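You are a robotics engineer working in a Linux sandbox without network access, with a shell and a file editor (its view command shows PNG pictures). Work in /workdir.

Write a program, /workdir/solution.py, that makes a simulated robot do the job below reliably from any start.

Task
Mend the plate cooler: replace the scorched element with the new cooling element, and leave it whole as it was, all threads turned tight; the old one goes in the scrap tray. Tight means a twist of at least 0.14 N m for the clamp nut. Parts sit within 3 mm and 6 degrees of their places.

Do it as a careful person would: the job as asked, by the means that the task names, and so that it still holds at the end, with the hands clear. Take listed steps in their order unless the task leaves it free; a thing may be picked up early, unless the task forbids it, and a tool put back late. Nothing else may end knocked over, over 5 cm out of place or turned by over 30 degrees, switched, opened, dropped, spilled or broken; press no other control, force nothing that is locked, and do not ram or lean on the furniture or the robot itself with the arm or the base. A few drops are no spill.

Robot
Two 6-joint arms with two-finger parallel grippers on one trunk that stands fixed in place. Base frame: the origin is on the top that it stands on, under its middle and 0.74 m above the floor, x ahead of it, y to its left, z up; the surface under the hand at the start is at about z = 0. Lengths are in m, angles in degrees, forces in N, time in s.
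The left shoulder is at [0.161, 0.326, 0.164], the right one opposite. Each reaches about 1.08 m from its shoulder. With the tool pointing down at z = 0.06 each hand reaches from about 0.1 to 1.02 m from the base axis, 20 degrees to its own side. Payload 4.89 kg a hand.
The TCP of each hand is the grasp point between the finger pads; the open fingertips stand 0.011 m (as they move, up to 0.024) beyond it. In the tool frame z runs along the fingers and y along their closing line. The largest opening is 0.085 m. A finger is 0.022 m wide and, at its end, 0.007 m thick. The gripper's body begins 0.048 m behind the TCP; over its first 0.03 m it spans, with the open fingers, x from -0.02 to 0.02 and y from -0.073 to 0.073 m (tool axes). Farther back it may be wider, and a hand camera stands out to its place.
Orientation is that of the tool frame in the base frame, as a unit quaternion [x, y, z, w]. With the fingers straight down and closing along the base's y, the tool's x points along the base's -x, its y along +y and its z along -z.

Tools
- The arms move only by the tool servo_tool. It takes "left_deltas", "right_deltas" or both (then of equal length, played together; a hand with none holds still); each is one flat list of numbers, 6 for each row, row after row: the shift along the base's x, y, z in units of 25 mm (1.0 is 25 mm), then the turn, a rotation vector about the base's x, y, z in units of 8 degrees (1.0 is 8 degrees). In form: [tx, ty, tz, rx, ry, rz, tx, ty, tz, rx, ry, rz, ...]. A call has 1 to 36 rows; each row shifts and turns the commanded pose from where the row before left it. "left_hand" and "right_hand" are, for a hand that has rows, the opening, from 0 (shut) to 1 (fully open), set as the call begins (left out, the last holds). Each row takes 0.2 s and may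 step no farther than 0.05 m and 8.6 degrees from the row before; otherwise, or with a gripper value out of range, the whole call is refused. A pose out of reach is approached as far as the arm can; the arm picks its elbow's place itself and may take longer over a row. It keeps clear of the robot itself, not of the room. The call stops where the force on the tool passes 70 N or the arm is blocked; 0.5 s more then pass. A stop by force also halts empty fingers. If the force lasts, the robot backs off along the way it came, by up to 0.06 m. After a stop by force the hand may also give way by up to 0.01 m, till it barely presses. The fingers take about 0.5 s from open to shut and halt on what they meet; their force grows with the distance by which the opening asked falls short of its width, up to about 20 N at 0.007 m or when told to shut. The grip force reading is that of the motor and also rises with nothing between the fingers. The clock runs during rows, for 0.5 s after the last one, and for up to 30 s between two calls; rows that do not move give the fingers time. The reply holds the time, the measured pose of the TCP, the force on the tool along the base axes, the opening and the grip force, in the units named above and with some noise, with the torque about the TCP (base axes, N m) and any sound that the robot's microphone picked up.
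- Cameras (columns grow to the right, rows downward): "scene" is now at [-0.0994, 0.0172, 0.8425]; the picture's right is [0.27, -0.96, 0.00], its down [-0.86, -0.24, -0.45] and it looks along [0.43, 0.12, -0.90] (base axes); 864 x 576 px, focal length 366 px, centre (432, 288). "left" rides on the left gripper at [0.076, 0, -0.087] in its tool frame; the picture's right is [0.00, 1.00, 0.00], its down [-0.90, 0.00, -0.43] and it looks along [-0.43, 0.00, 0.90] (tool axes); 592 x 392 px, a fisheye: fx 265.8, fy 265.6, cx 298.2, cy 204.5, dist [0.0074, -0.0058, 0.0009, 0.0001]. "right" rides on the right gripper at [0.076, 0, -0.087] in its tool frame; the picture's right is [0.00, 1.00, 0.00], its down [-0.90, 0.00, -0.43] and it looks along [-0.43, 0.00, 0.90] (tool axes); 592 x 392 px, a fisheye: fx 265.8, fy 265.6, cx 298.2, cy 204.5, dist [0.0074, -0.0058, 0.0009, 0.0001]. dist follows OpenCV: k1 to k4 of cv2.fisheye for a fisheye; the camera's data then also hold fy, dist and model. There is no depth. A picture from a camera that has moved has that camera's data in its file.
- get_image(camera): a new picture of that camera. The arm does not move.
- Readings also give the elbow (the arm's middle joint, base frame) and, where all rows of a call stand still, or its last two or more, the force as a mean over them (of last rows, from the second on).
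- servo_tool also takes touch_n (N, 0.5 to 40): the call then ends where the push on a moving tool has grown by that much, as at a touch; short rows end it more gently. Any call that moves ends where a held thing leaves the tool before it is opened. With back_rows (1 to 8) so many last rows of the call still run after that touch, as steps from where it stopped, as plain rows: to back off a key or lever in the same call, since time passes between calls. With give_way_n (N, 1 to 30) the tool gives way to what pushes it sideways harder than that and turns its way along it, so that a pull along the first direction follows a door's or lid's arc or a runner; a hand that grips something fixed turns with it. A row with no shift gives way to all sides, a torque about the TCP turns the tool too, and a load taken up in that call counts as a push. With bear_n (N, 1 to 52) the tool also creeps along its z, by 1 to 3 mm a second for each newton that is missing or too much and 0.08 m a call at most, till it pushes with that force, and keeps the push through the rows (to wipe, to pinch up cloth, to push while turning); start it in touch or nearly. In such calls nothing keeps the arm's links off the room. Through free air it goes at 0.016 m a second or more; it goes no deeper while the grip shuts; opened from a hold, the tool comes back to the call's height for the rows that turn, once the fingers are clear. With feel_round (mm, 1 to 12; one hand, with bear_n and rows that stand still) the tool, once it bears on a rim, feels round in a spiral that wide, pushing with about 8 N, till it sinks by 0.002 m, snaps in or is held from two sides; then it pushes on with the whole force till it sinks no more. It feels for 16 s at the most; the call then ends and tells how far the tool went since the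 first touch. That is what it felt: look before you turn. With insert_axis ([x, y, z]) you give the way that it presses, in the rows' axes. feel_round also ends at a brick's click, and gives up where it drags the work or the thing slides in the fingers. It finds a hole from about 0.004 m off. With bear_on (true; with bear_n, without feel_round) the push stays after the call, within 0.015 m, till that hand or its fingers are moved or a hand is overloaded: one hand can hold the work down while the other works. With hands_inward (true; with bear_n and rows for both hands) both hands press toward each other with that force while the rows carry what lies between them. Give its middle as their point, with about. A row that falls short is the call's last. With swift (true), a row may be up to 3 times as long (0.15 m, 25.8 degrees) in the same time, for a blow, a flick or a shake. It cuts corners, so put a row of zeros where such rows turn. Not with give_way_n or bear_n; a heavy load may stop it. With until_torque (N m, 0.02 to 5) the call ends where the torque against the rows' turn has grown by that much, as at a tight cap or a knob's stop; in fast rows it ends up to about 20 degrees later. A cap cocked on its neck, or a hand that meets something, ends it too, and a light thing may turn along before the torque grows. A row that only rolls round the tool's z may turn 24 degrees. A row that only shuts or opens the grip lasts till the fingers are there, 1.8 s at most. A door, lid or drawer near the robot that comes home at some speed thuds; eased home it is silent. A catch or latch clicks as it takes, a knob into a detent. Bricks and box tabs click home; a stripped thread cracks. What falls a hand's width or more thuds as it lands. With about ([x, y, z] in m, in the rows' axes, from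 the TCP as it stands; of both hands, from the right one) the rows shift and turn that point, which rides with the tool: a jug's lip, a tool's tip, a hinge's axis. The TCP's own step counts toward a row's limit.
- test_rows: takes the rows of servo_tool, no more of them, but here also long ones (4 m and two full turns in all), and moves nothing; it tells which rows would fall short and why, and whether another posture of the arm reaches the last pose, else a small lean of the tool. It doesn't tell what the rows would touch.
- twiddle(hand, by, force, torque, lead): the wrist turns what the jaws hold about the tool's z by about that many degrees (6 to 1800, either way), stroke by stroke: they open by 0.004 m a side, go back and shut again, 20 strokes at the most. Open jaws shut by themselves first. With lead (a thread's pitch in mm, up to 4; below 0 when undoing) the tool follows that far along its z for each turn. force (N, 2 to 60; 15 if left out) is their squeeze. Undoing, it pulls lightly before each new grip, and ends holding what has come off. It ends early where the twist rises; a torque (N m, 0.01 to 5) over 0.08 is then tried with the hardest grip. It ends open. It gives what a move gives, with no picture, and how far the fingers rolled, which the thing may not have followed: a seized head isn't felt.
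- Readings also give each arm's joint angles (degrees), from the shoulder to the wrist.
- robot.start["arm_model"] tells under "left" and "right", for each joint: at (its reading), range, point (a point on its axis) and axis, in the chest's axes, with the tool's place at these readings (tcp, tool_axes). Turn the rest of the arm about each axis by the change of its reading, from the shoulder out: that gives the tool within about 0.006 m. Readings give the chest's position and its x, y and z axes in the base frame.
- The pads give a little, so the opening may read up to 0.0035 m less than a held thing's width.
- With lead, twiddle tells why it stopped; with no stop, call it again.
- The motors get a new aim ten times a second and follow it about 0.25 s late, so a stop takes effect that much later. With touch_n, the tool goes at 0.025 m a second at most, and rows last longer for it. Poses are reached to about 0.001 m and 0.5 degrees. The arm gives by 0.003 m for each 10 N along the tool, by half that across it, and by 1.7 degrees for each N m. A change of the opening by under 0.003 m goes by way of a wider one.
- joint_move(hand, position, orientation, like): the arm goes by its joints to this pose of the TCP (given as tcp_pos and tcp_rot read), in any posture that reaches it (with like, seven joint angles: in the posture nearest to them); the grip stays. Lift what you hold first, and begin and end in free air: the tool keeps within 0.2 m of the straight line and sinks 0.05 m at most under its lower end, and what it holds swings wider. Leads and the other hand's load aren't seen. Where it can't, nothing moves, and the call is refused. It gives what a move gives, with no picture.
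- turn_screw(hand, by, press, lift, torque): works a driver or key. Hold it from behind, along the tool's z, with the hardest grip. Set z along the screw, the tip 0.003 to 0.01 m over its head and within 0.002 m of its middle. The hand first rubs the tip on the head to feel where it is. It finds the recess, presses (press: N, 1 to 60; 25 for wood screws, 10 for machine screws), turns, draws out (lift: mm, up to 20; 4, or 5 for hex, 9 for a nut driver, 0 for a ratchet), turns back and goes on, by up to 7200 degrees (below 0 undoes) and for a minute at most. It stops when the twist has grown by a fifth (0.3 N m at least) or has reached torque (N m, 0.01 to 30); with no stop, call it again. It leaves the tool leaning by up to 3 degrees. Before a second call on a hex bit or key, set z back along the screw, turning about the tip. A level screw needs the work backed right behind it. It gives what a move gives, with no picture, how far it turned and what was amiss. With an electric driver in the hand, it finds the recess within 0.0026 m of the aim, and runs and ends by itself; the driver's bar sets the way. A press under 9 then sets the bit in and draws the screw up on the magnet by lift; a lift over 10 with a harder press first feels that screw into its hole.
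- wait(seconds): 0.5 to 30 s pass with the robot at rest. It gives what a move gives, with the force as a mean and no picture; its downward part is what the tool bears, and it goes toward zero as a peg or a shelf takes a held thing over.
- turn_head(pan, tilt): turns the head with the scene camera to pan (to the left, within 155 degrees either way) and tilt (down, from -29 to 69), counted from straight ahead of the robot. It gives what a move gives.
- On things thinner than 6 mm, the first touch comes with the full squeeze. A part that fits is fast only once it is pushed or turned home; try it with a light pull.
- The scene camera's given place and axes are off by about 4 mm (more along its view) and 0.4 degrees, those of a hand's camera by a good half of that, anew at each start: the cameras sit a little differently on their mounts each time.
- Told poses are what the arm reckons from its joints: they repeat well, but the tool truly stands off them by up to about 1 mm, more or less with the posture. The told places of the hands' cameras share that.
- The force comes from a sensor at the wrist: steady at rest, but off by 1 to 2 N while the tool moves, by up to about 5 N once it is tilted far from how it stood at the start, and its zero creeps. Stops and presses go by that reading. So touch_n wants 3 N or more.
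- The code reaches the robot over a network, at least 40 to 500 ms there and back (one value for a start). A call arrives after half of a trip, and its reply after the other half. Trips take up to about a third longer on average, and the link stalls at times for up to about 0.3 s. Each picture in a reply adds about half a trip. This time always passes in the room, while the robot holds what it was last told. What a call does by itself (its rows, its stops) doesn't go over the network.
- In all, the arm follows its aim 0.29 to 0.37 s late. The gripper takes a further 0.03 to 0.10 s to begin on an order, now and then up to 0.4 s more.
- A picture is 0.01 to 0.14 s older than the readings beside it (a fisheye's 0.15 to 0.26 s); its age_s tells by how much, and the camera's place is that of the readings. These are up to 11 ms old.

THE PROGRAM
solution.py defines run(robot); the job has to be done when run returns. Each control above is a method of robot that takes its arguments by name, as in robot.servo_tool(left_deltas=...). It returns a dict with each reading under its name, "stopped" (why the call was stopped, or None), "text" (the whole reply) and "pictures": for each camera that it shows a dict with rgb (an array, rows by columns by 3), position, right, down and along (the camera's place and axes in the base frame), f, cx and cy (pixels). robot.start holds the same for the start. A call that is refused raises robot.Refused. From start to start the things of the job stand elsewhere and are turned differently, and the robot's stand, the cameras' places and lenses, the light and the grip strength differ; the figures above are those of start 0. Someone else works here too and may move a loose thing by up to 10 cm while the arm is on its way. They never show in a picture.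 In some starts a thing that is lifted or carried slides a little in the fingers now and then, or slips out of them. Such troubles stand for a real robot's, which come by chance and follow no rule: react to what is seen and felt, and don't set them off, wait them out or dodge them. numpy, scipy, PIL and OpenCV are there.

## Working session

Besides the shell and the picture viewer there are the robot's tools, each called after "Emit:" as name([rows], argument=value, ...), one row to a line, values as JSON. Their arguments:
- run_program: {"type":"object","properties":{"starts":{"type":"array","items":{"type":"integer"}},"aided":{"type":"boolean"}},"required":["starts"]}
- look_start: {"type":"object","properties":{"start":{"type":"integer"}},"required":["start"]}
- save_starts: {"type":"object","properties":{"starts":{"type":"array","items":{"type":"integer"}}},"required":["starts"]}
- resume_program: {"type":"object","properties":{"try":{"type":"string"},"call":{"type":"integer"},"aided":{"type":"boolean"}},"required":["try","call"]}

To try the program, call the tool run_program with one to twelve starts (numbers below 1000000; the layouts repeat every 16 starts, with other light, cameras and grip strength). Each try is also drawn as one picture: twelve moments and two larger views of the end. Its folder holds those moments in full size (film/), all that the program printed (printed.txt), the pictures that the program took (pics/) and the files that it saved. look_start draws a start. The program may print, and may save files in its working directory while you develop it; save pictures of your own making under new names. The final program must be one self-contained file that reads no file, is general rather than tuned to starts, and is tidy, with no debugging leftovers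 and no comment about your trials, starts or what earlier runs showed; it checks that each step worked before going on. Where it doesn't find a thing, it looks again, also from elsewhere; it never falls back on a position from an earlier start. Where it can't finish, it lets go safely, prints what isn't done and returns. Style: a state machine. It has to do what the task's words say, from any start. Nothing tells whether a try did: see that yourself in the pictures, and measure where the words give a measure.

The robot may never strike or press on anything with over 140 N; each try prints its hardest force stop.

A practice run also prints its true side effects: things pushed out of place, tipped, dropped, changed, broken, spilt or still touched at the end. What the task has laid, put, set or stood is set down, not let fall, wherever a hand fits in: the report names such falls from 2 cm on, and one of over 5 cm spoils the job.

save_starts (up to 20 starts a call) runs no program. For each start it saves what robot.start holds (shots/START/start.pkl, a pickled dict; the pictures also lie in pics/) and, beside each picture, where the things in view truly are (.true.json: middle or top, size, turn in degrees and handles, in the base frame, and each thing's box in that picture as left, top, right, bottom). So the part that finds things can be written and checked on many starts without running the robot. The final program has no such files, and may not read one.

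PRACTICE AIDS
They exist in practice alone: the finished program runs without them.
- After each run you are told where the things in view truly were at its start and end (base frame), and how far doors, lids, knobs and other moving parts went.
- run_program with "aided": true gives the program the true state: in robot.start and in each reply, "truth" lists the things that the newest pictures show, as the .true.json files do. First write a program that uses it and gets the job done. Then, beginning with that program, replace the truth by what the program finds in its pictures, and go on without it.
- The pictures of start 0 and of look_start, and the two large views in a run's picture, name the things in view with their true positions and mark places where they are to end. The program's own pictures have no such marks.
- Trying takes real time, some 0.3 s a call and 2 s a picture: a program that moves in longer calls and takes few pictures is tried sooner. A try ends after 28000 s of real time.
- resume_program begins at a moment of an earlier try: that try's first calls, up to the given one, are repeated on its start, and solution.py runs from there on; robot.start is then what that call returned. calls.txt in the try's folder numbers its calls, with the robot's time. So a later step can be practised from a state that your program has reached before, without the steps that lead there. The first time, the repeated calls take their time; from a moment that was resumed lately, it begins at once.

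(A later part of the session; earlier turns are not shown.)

```bash
cd /workdir; ls; ls src dev; wc -l src/*.py dev/*.py; cat src/a_vision.py
```

```text
build.sh
dev
pics
resume.sh
runs
shots
solution.py
src
src_v1
start0
summ.py
v
dev:
base.py
cal_0.pkl
cal_1.pkl
cal_14.pkl
cal_3.pkl
cal_5.pkl
cal_9.pkl
dr.py
e1.py
e2.py
e3.py
e4.py
e5.py
e6.py
ed.py
exp_drop.py
ld.py
loc.py
mont.py
mount_0.npy
mount_007_start0.npy
mount_007_start5.npy
mount_1.npy
mount_14.npy
mount_3.npy
mount_5.npy
mount_9.npy
ov.py
sl.py
t1.py
t10.py
t2.py
t3.py
t4.py
t5.py
t6.py
t7.py
t8.py
t9.py
vis0.py
x.py

src:
a_vision.py
b_arm.py
c_job.py
z_debug.py
   434 src/a_vision.py
   165 src/b_arm.py
   556 src/c_job.py
   101 src/z_debug.py
    77 dev/base.py
    12 dev/dr.py
    27 dev/e1.py
   234 dev/e2.py
    32 dev/e3.py
    30 dev/e4.py
    60 dev/e5.py
     9 dev/e6.py
     9 dev/ed.py
    99 dev/exp_drop.py
    19 dev/ld.py
    66 dev/loc.py
    15 dev/mont.py
    16 dev/ov.py
    44 dev/sl.py
     7 dev/t1.py
     4 dev/t10.py
    35 dev/t2.py
    15 dev/t3.py
     9 dev/t4.py
    18 dev/t5.py
    12 dev/t6.py
    25 dev/t7.py
    13 dev/t8.py
     5 dev/t9.py
    57 dev/vis0.py
    14 dev/x.py
  2219 total
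"""Mend the plate cooler with the right hand.

The cooler is a stack on two studs: plate, element, heat sink, fan, guard and,
on each stud, a collar and a clamp nut. The program takes the stack down part by
part, lays the scorched element in the scrap tray and builds the stack up again
on the new element. Lengths are in metres and angles in degrees. A pose is an
array (x, y, z, yaw, lean about x, lean about y) of the middle of a part's underside.
"""
from dataclasses import dataclass, replace

import cv2
import numpy as np
from scipy.ndimage import gaussian_filter1d, map_coordinates
from scipy.optimize import least_squares
from scipy.spatial import ConvexHull
from scipy.spatial.transform import Rotation

MM = 0.001
UP = np.array([0.0, 0.0, 1.0])


# ---------------------------------------------------------------- geometry

def turned(vector, yaw):
    """A level vector (x, y) turned by yaw about the vertical."""
    cos, sin = np.cos(np.radians(yaw)), np.sin(np.radians(yaw))
    return np.asarray(vector, float) @ np.array([[cos, sin], [-sin, cos]])


def wrapped(angle, period):
    """The angle, less whole periods, that is nearest to zero."""
    return (angle + period / 2) % period - period / 2


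def apart(a, b):
    """The level distance between two points."""
    return float(np.hypot(a[0] - b[0], a[1] - b[1]))


def pose_at(xy, z, yaw=0.0):
    return np.array([xy[0], xy[1], z, yaw, 0.0, 0.0])


def attitude(pose):
    lean = Rotation.from_rotvec([pose[4], pose[5], 0.0], degrees=True)
    return lean * Rotation.from_euler("z", pose[3], degrees=True)


def pose_of(position, turn):
    """The pose with this position and attitude."""
    up = turn.apply(UP)
    axis = np.cross(UP, up) + [1e-12, 0, 0]
    lean = axis / np.linalg.norm(axis) * np.degrees(np.arctan2(np.linalg.norm(axis), up[2]))
    ahead = (Rotation.from_rotvec(-lean, degrees=True) * turn).apply([1, 0, 0])
    return np.array([*position, np.degrees(np.arctan2(ahead[1], ahead[0])), *lean[:2]])


def tilt(pose):
    return float(np.hypot(pose[4], pose[5]))


def placed(points, pose):
    """Points of a thing's own frame, in the base frame."""
    return attitude(pose).apply(points) + pose[:3]


def spin(axis, angle):
    return Rotation.from_euler(axis, angle, degrees=True)


def unit(vectors):
    return vectors / np.linalg.norm(vectors, axis=-1, keepdims=True)


# ---------------------------------------------------------------- the things

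@dataclass
class Edge:
    """Points on a part, and at each the way along the edge and the way in which a colour channel falls."""
    channel: str
    points: np.ndarray
    along: np.ndarray
    normals: np.ndarray


def ring(channel, radius, z, sign=1, count=28):
    normals = np.array([[*turned((1, 0), 360 * (i + 0.5) / count), 0.0] for i in range(count)])
    return Edge(channel, normals * radius + [0, 0, z], np.cross(UP, normals), sign * normals)


def sides(channel, half, z, facing=(0, 90, 180, 270), places=None):
    """Straight edges at half from the middle, with points at the given places along each."""
    places = np.linspace(-0.85, 0.85, 16) * half if places is None else places
    points = np.array([[*turned((half, place), yaw), z] for yaw in facing for place in places])
    normals = np.array([[*turned((1, 0), yaw), 0.0] for yaw in facing for _ in places])
    return Edge(channel, points, np.cross(UP, normals), normals)


@dataclass(frozen=True)
class Face:
    outline: list = ()      # edges that serve better than the silhouette
    details: list = ()      # edges that lie too close together to be told apart from a rough pose


def block(half_x, half_y, low, high):
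    return MM * np.array([(x, y, z) for x in (-half_x, half_x) for y in (-half_y, half_y) for z in (low, high)])


def cylinder(radius, low, high):
    return MM * np.array([(*turned((radius, 0), angle), z) for angle in range(0, 360, 15) for z in (low, high)])


@dataclass(eq=False)
class Kind:
    """A sort of thing: how it looks and, for a part, where it sits and how it is held."""
    name: str
    colour: str
    channel: str            # the colour channel in which it stands out from what is round it
    body: np.ndarray        # its corners
    symmetry: float         # the least yaw that leaves it looking the same; 0 if round
    top: Face = Face()
    underside: Face = Face()
    two_faced: bool = False  # either face may be up
    seat: float = 0.0       # its underside above the board when it is fitted
    hold: float = 0.0       # the TCP above its underside when it is held
    opening: float = 0.0    # the opening of the fingers that go round it
    spot: float = 0.0       # the radius of its coloured spot, if the colour does not cover it

    @property
    def half(self):
        return self.body[:, 0].max()

    @property
    def height(self):
        return self.body[:, 2].max()

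    def middle(self, pose):
        return placed(UP * self.height / 2, pose)

    def lying(self, middle, turn):
        """Its pose when its middle is at a point and it has an attitude."""
        return pose_of(middle - turn.apply(UP * self.height / 2), turn)

    def silhouette(self, eye, count=64):
        """The edge of its body as seen from a point of its own frame."""
        rays = self.body - eye
        ahead = unit(rays.mean(axis=0))
        flat = rays @ np.linalg.svd(ahead[None])[2][1:].T / (rays @ ahead)[:, None]
        loop = ConvexHull(flat).vertices
        loop = np.append(loop, loop[0])
        ends = np.cumsum([0, *np.linalg.norm(np.diff(flat[loop], axis=0), axis=1)])
        side, share = np.divmod(np.interp((np.arange(count) + 0.5) / count * ends[-1], ends, range(len(ends))), 1)
        along = np.diff(self.body[loop], axis=0)[side.astype(int)]
        points = self.body[loop[side.astype(int)]] + share[:, None] * along
        normals = unit(np.cross(along, points - eye))
        normals *= np.sign(((points - self.body.mean(axis=0)) * normals).sum(axis=1))[:, None]
        return Edge(self.channel, points, unit(along), normals)

    def edges(self, eye, fine):
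        """The edges to be seen from a point of its own frame."""
        facing = unit(eye - UP * self.height / 2)[2]
        face = self.top if facing > 0.6 else self.underside if facing < -0.6 else Face()
        return [*(face.outline or [self.silhouette(eye)]), *(face.details if fine else ())]


FIN_PITCH = 5.76 * MM

NUT = Kind("clamp nut", "red", "red", np.vstack([cylinder(10.4, 3, 15), cylinder(6, 0, 3)]), 0,
           top=Face([ring("red", 10.4 * MM, 15 * MM, count=48)], [ring("light", 2.4 * MM, 15 * MM, -1)]),
           underside=Face([ring("red", 10.4 * MM, 3 * MM, count=48)], [ring("light", 2.4 * MM, 0, -1)]),
           seat=94.4 * MM, hold=26 * MM, opening=0.4)
COLLAR = Kind("collar", "yellow", "yellow", cylinder(6.6, 0, 11), 0, two_faced=True,
              top=Face([ring("yellow", 6.6 * MM, 11 * MM, count=48)], [ring("light", 2.5 * MM, 11 * MM, -1)]),
              seat=83.4 * MM, hold=25.5 * MM, opening=0.3)
GUARD = Kind("guard", "blue", "blue", block(29.45, 29.45, 0, 9.4), 90,
             top=Face(details=[ring("blue", 26.2 * MM, 9.4 * MM, -1)] + [
                 ring("blue", (radius + sign * 1.38) * MM, 9.4 * MM, sign)
                 for radius in (6.94, 13.44, 19.96) for sign in (1, -1)]),
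             underside=Face(details=[ring("blue", 26.2 * MM, 0, -1)]),
             seat=74 * MM, hold=20.5 * MM, opening=0.85)
FAN = Kind("fan", "black", "black", block(29.5, 29.5, 0, 20), 90,
           top=Face(details=[ring("white", 9.9 * MM, 20 * MM)]),
           seat=54 * MM, hold=21 * MM, opening=0.85)
SINK = Kind("heat sink", "grey", "bluish",
            np.vstack([block(29.5, 29.5, 0, 4), block(29.5, 18, 4, 24), block(19, 29.5, 4, 24)]), 180,
            top=Face([sides("white", 29.5 * MM, 24 * MM, (90, 270), np.linspace(-16, 16, 12) * MM),
                      sides("white", 29.5 * MM, 4 * MM, (0, 180), FIN_PITCH * np.array([-4.7, -4.2, -3.7, 3.7, 4.2, 4.7])),
                      sides("white", 29.5 * MM, 4 * MM, (0, 180), FIN_PITCH * np.arange(-2.5, 3)),
                      sides("white", 29.5 * MM, 24 * MM, (0, 180), FIN_PITCH * np.arange(-3, 4))],
                     [sides("white", FIN_PITCH * fin + 0.75 * MM, 24 * MM, (90, 270), np.linspace(-16, 16, 3) * MM)
                      for fin in range(-4, 5)]),
            seat=30 * MM, hold=20.5 * MM, opening=0.85)
NEW_ELEMENT = Kind("new element", "white", "white", block(20, 20, 0, 5), 90,
                   top=Face([sides("white", 20 * MM, 5 * MM)]), two_faced=True,
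                   seat=25 * MM, hold=23 * MM, opening=0.6)
OLD_ELEMENT = replace(NEW_ELEMENT, name="scorched element", colour="scorched", spot=14 * MM)
PLATE = Kind("plate", "white", "white", block(49.55, 49.55, 0, 14.7), 90,
             top=Face([sides("white", 49.55 * MM, 14.7 * MM)]))
TRAY = Kind("scrap tray", "orange", "red", block(50, 50, 0, 18), 90)

STUD_OFFSET = 25 * MM       # from the cooler's middle, along both of its axes
STUD_TOP = 101 * MM         # above the board
PITCH = 0.7 * MM
TIGHT = 0.2                 # N m


# ---------------------------------------------------------------- pictures

CHANNELS = {"red": (1, -1, 0), "yellow": (0.6, 0.6, -0.8), "blue": (-1, 0, 0.75),
            "light": (0.5, 0.5, 0), "white": (0, 0, 1), "black": (0, -1, 0)}
HUES = {"reddish": (0.4, -0.4, 0), "yellowish": (0, 0.4, -0.4), "bluish": (-0.7, 0, 0.7)}    # of the colours' logarithms
FINGER_ROW = 0.085          # in a hand picture the fingers begin this many focal lengths below the centre


def colour_mask(rgb, colour):
    """Where a picture, divided by the board's colour, shows the named colour."""
    red, light, blue = np.moveaxis(np.log(rgb + 0.025), -1, 0)
    red, blue = red - light, blue - light
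    cool = blue - red
    rules = {
        "board": lambda: (abs(red) < 0.055) & (abs(blue + 0.03) < 0.1) & (light > -0.8),
        "red": lambda: ((red > 0.25) & (blue > 0.02)) | ((red > 0.55) & (blue > -0.12)),
        "orange": lambda: (red > 0.27) & (blue < -0.03),
        "yellow": lambda: (blue < -0.25) & (red < 0.25) & (light > -0.7),
        "blue": lambda: (cool > 0.5) | ((cool > 0.25) & (light < -0.6)),
        "black": lambda: light < -0.95,
        "grey": lambda: (cool > 0.12) & (cool < 0.5) & (light > -1.1),
        "white": lambda: (cool > 0.15) & (cool < 0.5) & (light > 0.0),
        "scorched": lambda: (red < 0.3) & (((red > 0.08) & (light < -0.1)) | (light < -0.75)),
    }
    return rules[colour]()


class Picture:
    """A picture with its camera, its colours divided by those of the board."""

    def __init__(self, shot, mount=np.zeros(6), board=np.ones(3)):
        self.rgb = (shot["rgb"] / board).astype(np.float32)
        left, _, right = np.linalg.svd(np.array([shot["right"], shot["down"], shot["along"]], float))
        self.told_axes, self.told_position = left @ right, np.array(shot["position"], float)
        self.focal = np.array([shot["f"], shot.get("fy", shot["f"])])
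        self.centre = np.array([shot["cx"], shot["cy"]])
        self.fisheye = shot["dist"] if shot.get("model") == "fisheye" else None
        self.clear = shot["rgb"].max(axis=2) > 3
        if self.fisheye is not None:
            self.clear[int(self.centre[1] + FINGER_ROW * self.focal[1]):] = False
        self.channels = {}
        self.remount(mount)

    def remount(self, mount):
        """Correct the told camera by a shift and a turn in its own axes."""
        self.position = self.told_position + mount[:3] @ self.told_axes
        self.axes = Rotation.from_rotvec(mount[3:], degrees=True).as_matrix() @ self.told_axes

    def project(self, points):
        seen = (np.asarray(points) - self.position) @ self.axes.T
        if self.fisheye is None:
            return seen[..., :2] / np.maximum(seen[..., 2:], 1e-6) * self.focal + self.centre
        off_axis = np.hypot(seen[..., 0], seen[..., 1]) + 1e-12
        angle = np.arctan2(off_axis, seen[..., 2])
        bent = angle * np.polyval([*self.fisheye[::-1], 1.0], angle ** 2)
        return seen[..., :2] * (bent / off_axis)[..., None] * self.focal + self.centre

    def plan(self, pose, half, cell, channel=None):
        """A level square round a pose, seen from straight above: colours or a channel, what is in view, places."""
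        steps = np.arange(-round(half / cell), round(half / cell) + 1) * cell
        places = turned(np.stack(np.meshgrid(steps, steps, indexing="ij"), -1), pose[3]) + pose[:2]
        heights = np.full((*places.shape[:2], 1), pose[2])
        pixels = self.project(np.concatenate([places, heights], -1)).astype(np.float32)
        clear = cv2.remap(self.clear.astype(np.uint8), pixels, None, cv2.INTER_NEAREST) > 0
        values = self.channel(channel) if channel else self.rgb
        return cv2.remap(values, pixels, None, cv2.INTER_LINEAR), clear, places

    def usual_colour(self, pose, half):
        rgb, clear, _ = self.plan(pose, half, half / 50)
        return np.median(rgb[clear], axis=0)

    def share(self, colour, pose, half):
        """How much of what is in view of a level square has the colour."""
        rgb, clear, _ = self.plan(pose, half, MM)
        return colour_mask(rgb, colour)[clear].sum() / max(clear.sum(), 1)

    def search(self, kind, near, radius, floor):
        """Rough poses of what looks like the kind within radius of near, the likeliest first."""
        cell = max(MM, kind.half / 14)
        rgb, clear, places = self.plan(pose_at(near, floor + 0.7 * kind.height),
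                                       radius + 2 * kind.half, cell)
        mask = (colour_mask(rgb, kind.colour) & clear).astype(np.float32)
        yaws = np.arange(-45, 45, 5) if kind.symmetry and not kind.spot else np.zeros(1)
        scores = np.array([cv2.filter2D(mask, -1, stencil(kind, yaw, cell)) for yaw in yaws])
        best = np.where(np.linalg.norm(places - near[:2], axis=-1) <= radius, scores.max(axis=0), 0)
        poses = []
        while best.max() > 0.5 and len(poses) < 4:
            peak = np.unravel_index(best.argmax(), best.shape)
            around = np.linalg.norm(places - places[peak], axis=-1) < 1.5 * kind.half
            middle = places[around & (best > best[peak] - 0.02)].mean(axis=0)
            poses.append(pose_at(middle, floor, yaws[scores[:, peak[0], peak[1]].argmax()]))
            best[around] = 0
        return poses

    def trace(self, kind, pose, reach, fine=True):
        """Find a thing's edges within reach pixels of where the pose puts them. Gives marks and how many were sought."""
        turn, found, sought = attitude(pose), [], 0
        across = np.arange(-reach - 1, reach + 1.01, 0.25)
        for edge in kind.edges(turn.inv().apply(self.position - pose[:3]), fine):
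            pixels, along, out = (self.project(placed(edge.points + 0.1 * MM * step, pose))
                                  for step in (0, edge.along, edge.normals))
            along = unit(along - pixels)
            normal = along[:, ::-1] * [1, -1]
            out = normal * np.sign(((out - pixels) * normal).sum(axis=1))[:, None]
            lines = pixels[:, None] + out[:, None] * across[:, None]
            profile = np.mean([map_coordinates(self.channel(edge.channel), (lines + side * along[:, None]).T[::-1],
                                               order=1, mode="nearest").T for side in (-1, 0, 1)], axis=0)
            fall = -4 * gaussian_filter1d(profile, 2.5, axis=1, order=1, mode="nearest")
            at, rows = fall[:, 4:-4].argmax(axis=1) + 4, np.arange(len(pixels))
            before, peak, after = fall[rows, at - 1], fall[rows, at], fall[rows, at + 1]
            shift = across[at] + 0.125 * (before - after) / np.minimum(before - 2 * peak + after, -1e-9)
            clear = map_coordinates(self.clear, pixels.T[::-1], order=0)
            good = clear & (peak >= before) & (peak >= after) & (peak > 0.03)
            found.append(np.column_stack([edge.points, pixels + out * shift[:, None], out])[good])
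            sought += len(pixels)
        return np.vstack(found), sought

    def channel(self, name):
        if name not in self.channels:
            values = np.log(self.rgb + 0.05) if name in HUES else self.rgb
            self.channels[name] = values @ np.float32((CHANNELS | HUES)[name])
        return self.channels[name]

    def relief(self):
        """How strongly the colour changes from row to row, whichever way."""
        logs = cv2.GaussianBlur(np.log(self.rgb + 0.05), (0, 0), 0.8)
        return np.sqrt(np.linalg.norm(cv2.Sobel(logs, -1, 0, 1), axis=2))

    def misses(self, marks, pose):
        """By how many pixels the pose misses each traced mark."""
        points, pixels, out = np.split(marks, [3, 5], axis=1)
        return ((self.project(placed(points, pose)) - pixels) * out).sum(axis=1)


def stencil(kind, yaw, cell):
    """A filter that gives 1 on a patch of the kind's shape with none of its colour around it."""
    half = kind.spot or kind.half
    margin = 3 * MM + 0.25 * half
    count = int((half + 2 * margin) * 1.42 / cell)
    steps = np.arange(-count, count + 1) * cell
    places = turned(np.stack(np.meshgrid(steps, steps, indexing="ij"), -1), -yaw)
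    size = abs(places).max(axis=-1) if kind.symmetry and not kind.spot else np.linalg.norm(places, axis=-1)
    inside = (size < half) & (size > 0.45 * half)
    outside = (size > half + 0.3 * margin) & (size < half + 1.3 * margin)
    return (inside / inside.sum() - outside / outside.sum()).astype(np.float32)


@dataclass
class Fit:
    pose: np.ndarray
    met: int                # edge points that the pose meets
    sought: int

    @property
    def support(self):
        return self.met / self.sought


def fit(pictures, kind, pose, free=(0, 1, 3)):
    """Refine the free entries of a rough pose on the kind's edges."""
    free = [i for i in free if i != 3 or kind.symmetry or tilt(pose) > 45]
    strides = np.diag([MM, MM, MM, 2.0, 2.0, 2.0])[free]

    def stepped(step):
        change = step @ strides
        turn = Rotation.from_rotvec(change[[4, 5, 3]], degrees=True) * attitude(pose)
        return kind.lying(kind.middle(pose) + change[:3], turn)

    def misses(step):
        trial = stepped(step)
        return np.concatenate([0.1 * step] + [p.misses(m, trial) for p, m in zip(pictures, marks)])

    for reach in (6, 4, 2.5, 1.5, 1.5):
        marks, sought = zip(*(picture.trace(kind, pose, reach, fine=reach < 2) for picture in pictures))
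        if sum(map(len, marks)) < 12:
            f = Fit(pose, 0, sum(sought)); f.miss = np.zeros(0); return f
        best = least_squares(misses, np.zeros(len(free)), loss="cauchy", f_scale=reach / 4, max_nfev=15)
        pose = stepped(best.x)
    f = Fit(pose, (abs(best.fun[len(free):]) < 0.8).sum(), sum(sought)); f.miss = best.fun[len(free):]; return f


def fit_mount(pictures, poses, top):
    """Find how the hand camera sits on its mount from views of the whole cooler.

    poses holds the guard's pose as fitted in each picture alone, and top the height of its top face.
    Gives the mount, the pose of the cooler's underside and the typical miss in pixels.
    """
    marks = []
    for picture, pose in zip(pictures, poses):
        plate, _ = fit([picture], PLATE, pose - [0, 0, GUARD.seat, 0, 0, 0])
        marks.append((picture.trace(GUARD.outline + GUARD.details, pose, 1.5),
                      picture.trace(PLATE.outline, plate, 1.5)))
    floor = top - GUARD.height - GUARD.seat
    doubt = np.array([3 * MM] * 3 + [0.35] * 3)

    def misses(values):
        guard, plate = pose_at(values[6:8], floor + GUARD.seat, values[8]), pose_at(values[9:11], floor, values[11])
        parts = [values[:6] / doubt]
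        for picture, (on_guard, on_plate) in zip(pictures, marks):
            picture.remount(values[:6])
            miss = np.concatenate([picture.misses(on_guard, guard), picture.misses(on_plate, plate)])
            parts.append(np.sign(miss) * 0.4 * np.sqrt(np.log1p((miss / 0.4) ** 2)))
        return np.concatenate(parts)

    rough = np.mean(poses, axis=0)[[0, 1, 3]]
    best = least_squares(misses, np.concatenate([np.zeros(6), rough, rough]), x_scale="jac", max_nfev=40)
    return best.x[:6], pose_at(best.x[6:8], floor, best.x[8]), np.median(abs(best.fun))


def slide(before, after, kind, pose):
    """By how many pixels a held part has moved between two pictures; pose is its pose in the first."""
    if kind.symmetry:
        rim = [(x * (kind.half + MM), y * (kind.half - 3 * MM)) for x in (-1, 1) for y in (-1, 1)]
    else:
        rim = [turned((kind.half - 0.5 * MM, 0), angle) for angle in range(0, 360, 20)]
    corners = before.project(placed(np.array([[*xy, z] for xy in rim for z in (0, kind.height)]), pose))
    mask = np.zeros(before.rgb.shape[:2], np.uint8)
    cv2.fillConvexPoly(mask, cv2.convexHull(np.round(corners).astype(np.int32)), 1)
    x, y, width, height = cv2.boundingRect(mask)
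    first, second = before.relief(), after.relief()
    box, reach = np.s_[y:y + height, x:x + width], 12
    match = cv2.matchTemplate(second[y - reach:y + height + reach, x:x + width], first[box],
                              cv2.TM_CCOEFF_NORMED, mask=mask[box].astype(np.float32))[:, 0]
    at = match.argmax()
    if match[at] < 0.35 or at in (0, 2 * reach):
        return float(reach)
    above, peak, below = match[at - 1:at + 2]
    return abs(at - reach + 0.5 * (above - below) / (above - 2 * peak + below))
```

```bash
cd /workdir; cat src/b_arm.py
```

```text
# ---------------------------------------------------------------- the arm

class Setback(Exception):
    """A step did not work, but may be tried again."""


class Slipped(Setback):
    """The held part has left the fingers."""


class Stuck(Exception):
    """The job cannot go on."""


FINGERS_DOWN = Rotation.from_quat([0, 1, 0, 0])
ROW_UNITS = np.array([25 * MM] * 3 + [8.0] * 3)
STILL = np.zeros(6)
FULL_OPENING = 85.3 * MM
CAMERA_BACK = 76 * MM       # at yaw 0 the hand camera rides this far toward -x of the TCP
REACH = 0.87                # from the arm's own base axis, with the fingers down


def fingertips(width):
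    """How far the fingertips stand beyond the TCP at an opening."""
    return MM * np.interp(width / MM, [21.5, 40.5, 59.2, 85.3], [23.6, 22.2, 18.5, 10.4])


def hand_turn(yaw, pitch):
    return Rotation.from_euler("yz", [pitch, yaw], degrees=True) * FINGERS_DOWN


def base_axis(start, side):
    return np.add(start["chest position"], start["arm_model"][side]["point"][0])[:2]


def swing_left_arm_back(robot):
    """Swing the left arm about its base, away from the work."""
    axis, start = base_axis(robot.start, "left"), np.array(robot.start["left_tcp_pos"])
    out = start[:2] - axis
    path = np.linspace([np.hypot(*out), np.degrees(np.arctan2(out[1], out[0])), start[2]], [0.42, 135, 0.38], 25)
    poses = [[*(axis + turned((radius, 0), bearing)), z, 0, 0, bearing] for radius, bearing, z in path]
    return robot.servo_tool(left_deltas=(np.diff(poses, axis=0) / ROW_UNITS).ravel().tolist())


class Arm:
    """The right arm. Rows are steps from the commanded pose, so that pose is kept track of."""

    def __init__(self, robot):
        self.robot, self.reading = robot, robot.start
        self.axis = base_axis(robot.start, "right")
        self.load = None        # the kind of thing that it carries
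        self.pitch = 0.0
        self.resync()

    @property
    def position(self):
        return np.array(self.reading["right_tcp_pos"])

    @property
    def width(self):
        return self.reading["right_opening"]

    @property
    def pull(self):
        return -self.reading["right_wrist_force"][2]

    @property
    def heading(self):
        """The measured yaw, counted on through the whole range of the wrist."""
        joints = self.reading["right_joint angles"]
        across = Rotation.from_quat(self.reading["right_tcp_rot"]).apply([0, 1, 0])
        rough = joints[0] - joints[6]
        return rough + wrapped(np.degrees(np.arctan2(-across[0], across[1])) - rough, 360)

    def yaw_limits(self):
        shoulder = self.reading["right_joint angles"][0]
        return shoulder - 162, shoulder + 162

    def reaches(self, xy):
        return 0.3 < apart(xy, self.axis) < REACH

    def resync(self):
        self.aim = self.target = self.position
        self.yaw = self.heading
        self.turn = Rotation.from_quat(self.reading["right_tcp_rot"])

    def follow_reading(self):
        """Keep the reckoned pose from drifting off the measured one while nothing pushes on the hand."""
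        if np.linalg.norm(self.reading["right_wrist_force"]) < 2:
            off = Rotation.from_quat(self.reading["right_tcp_rot"]) * self.turn.inv()
            self.aim = self.aim + 0.4 * (self.position - self.aim)
            self.turn = Rotation.from_rotvec(0.4 * off.as_rotvec()) * self.turn

    def play(self, rows, opening=None, **options):
        """Play rows of (shift, turn). Tells whether one of the options ended them early."""
        rows = np.array(rows, float)
        if opening is not None:
            options["right_hand"] = opening
        for first in range(0, len(rows), 36):
            batch, start = rows[first:first + 36], self.aim
            self.reading = self.robot.servo_tool(right_deltas=(batch / ROW_UNITS).ravel().tolist(), **options)
            stop, shift = self.reading["stopped"] or "", batch[:, :3].sum(axis=0)
            if "row's line" in stop and shift.any():
                self.aim = start + shift * ((self.position - start) @ shift) / (shift @ shift)
            elif stop or "bear_n" in options or np.linalg.norm(start + shift - self.position) > 8 * MM:
                self.resync()
            else:
                self.aim = start + shift
                self.yaw += batch[:, 5].sum()
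                for row in batch:
                    self.turn = Rotation.from_rotvec(row[3:], degrees=True) * self.turn
                if self.load or self.width < MM or self.reading["right_gripper_force"] < 2:
                    self.follow_reading()
            if self.load and self.width < 2 * self.load.half - 5 * MM:
                raise Slipped(f"the {self.load.name} has slipped out of the fingers")
            if stop and options.keys() & {"touch_n", "until_torque", "bear_n"}:
                return True
            if stop:
                raise Setback(stop)
        return False

    def move(self, target, yaw=None, step=0.03, settle=0, **options):
        """Go in a straight line, ending with the fingers straight down."""
        yaw = self.yaw if yaw is None else yaw
        self.target = np.array(target, float)
        askew = (self.turn * hand_turn(self.yaw, 0).inv()).as_rotvec(degrees=True)
        shift = np.asarray(target) - self.aim
        count = int(max(np.linalg.norm(shift) / step, (abs(yaw - self.yaw) + np.linalg.norm(askew)) / 8)) + 1
        turns = [Rotation.from_rotvec(askew * (1 - done), degrees=True)
                 * hand_turn(self.yaw + done * (yaw - self.yaw), 0) for done in np.linspace(0, 1, count + 1)]
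        rows = [[*shift / count, *(after * before.inv()).as_rotvec(degrees=True)]
                for before, after in zip(turns, turns[1:])]
        return self.play(rows + [STILL] * settle, **options)

    def level(self, z, **options):
        """Go straight up or down to a height."""
        return self.move([*self.target[:2], z], **options)

    def touch_down(self, z, force=3):
        """Go down toward a height till something is met. Gives the height of that touch, or None."""
        return self.position[2] if self.level(z, step=3 * MM, touch_n=force) else None

    def roll(self, angle, wait=0, **options):
        count = int(abs(angle) / 23.9) + 1
        row = [0, 0, 0, *self.turn.apply([0, 0, -angle / count])]
        return self.play([STILL] * wait + [row] * count, **options)

    def grasp(self, kind, opening=0.0):
        """Shut the fingers and check that they have met something as wide as the kind."""
        self.play([STILL], opening)
        if not -2.5 * MM < self.width - 2 * kind.half < 1.5 * MM:
            self.play([STILL], kind.opening)
            raise Setback(f"the fingers did not meet the {kind.name}")

    def release(self, kind):
        self.load = None
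        self.play([STILL], kind.opening)

    def tighten(self):
        """Turn the nut between the fingers on. Tells whether it has become tight."""
        self.reading = self.robot.twiddle(hand="right", by=360, force=20, torque=TIGHT, lead=PITCH / MM)
        self.resync()
        return "torque asked for" in (self.reading["stopped"] or "")
```

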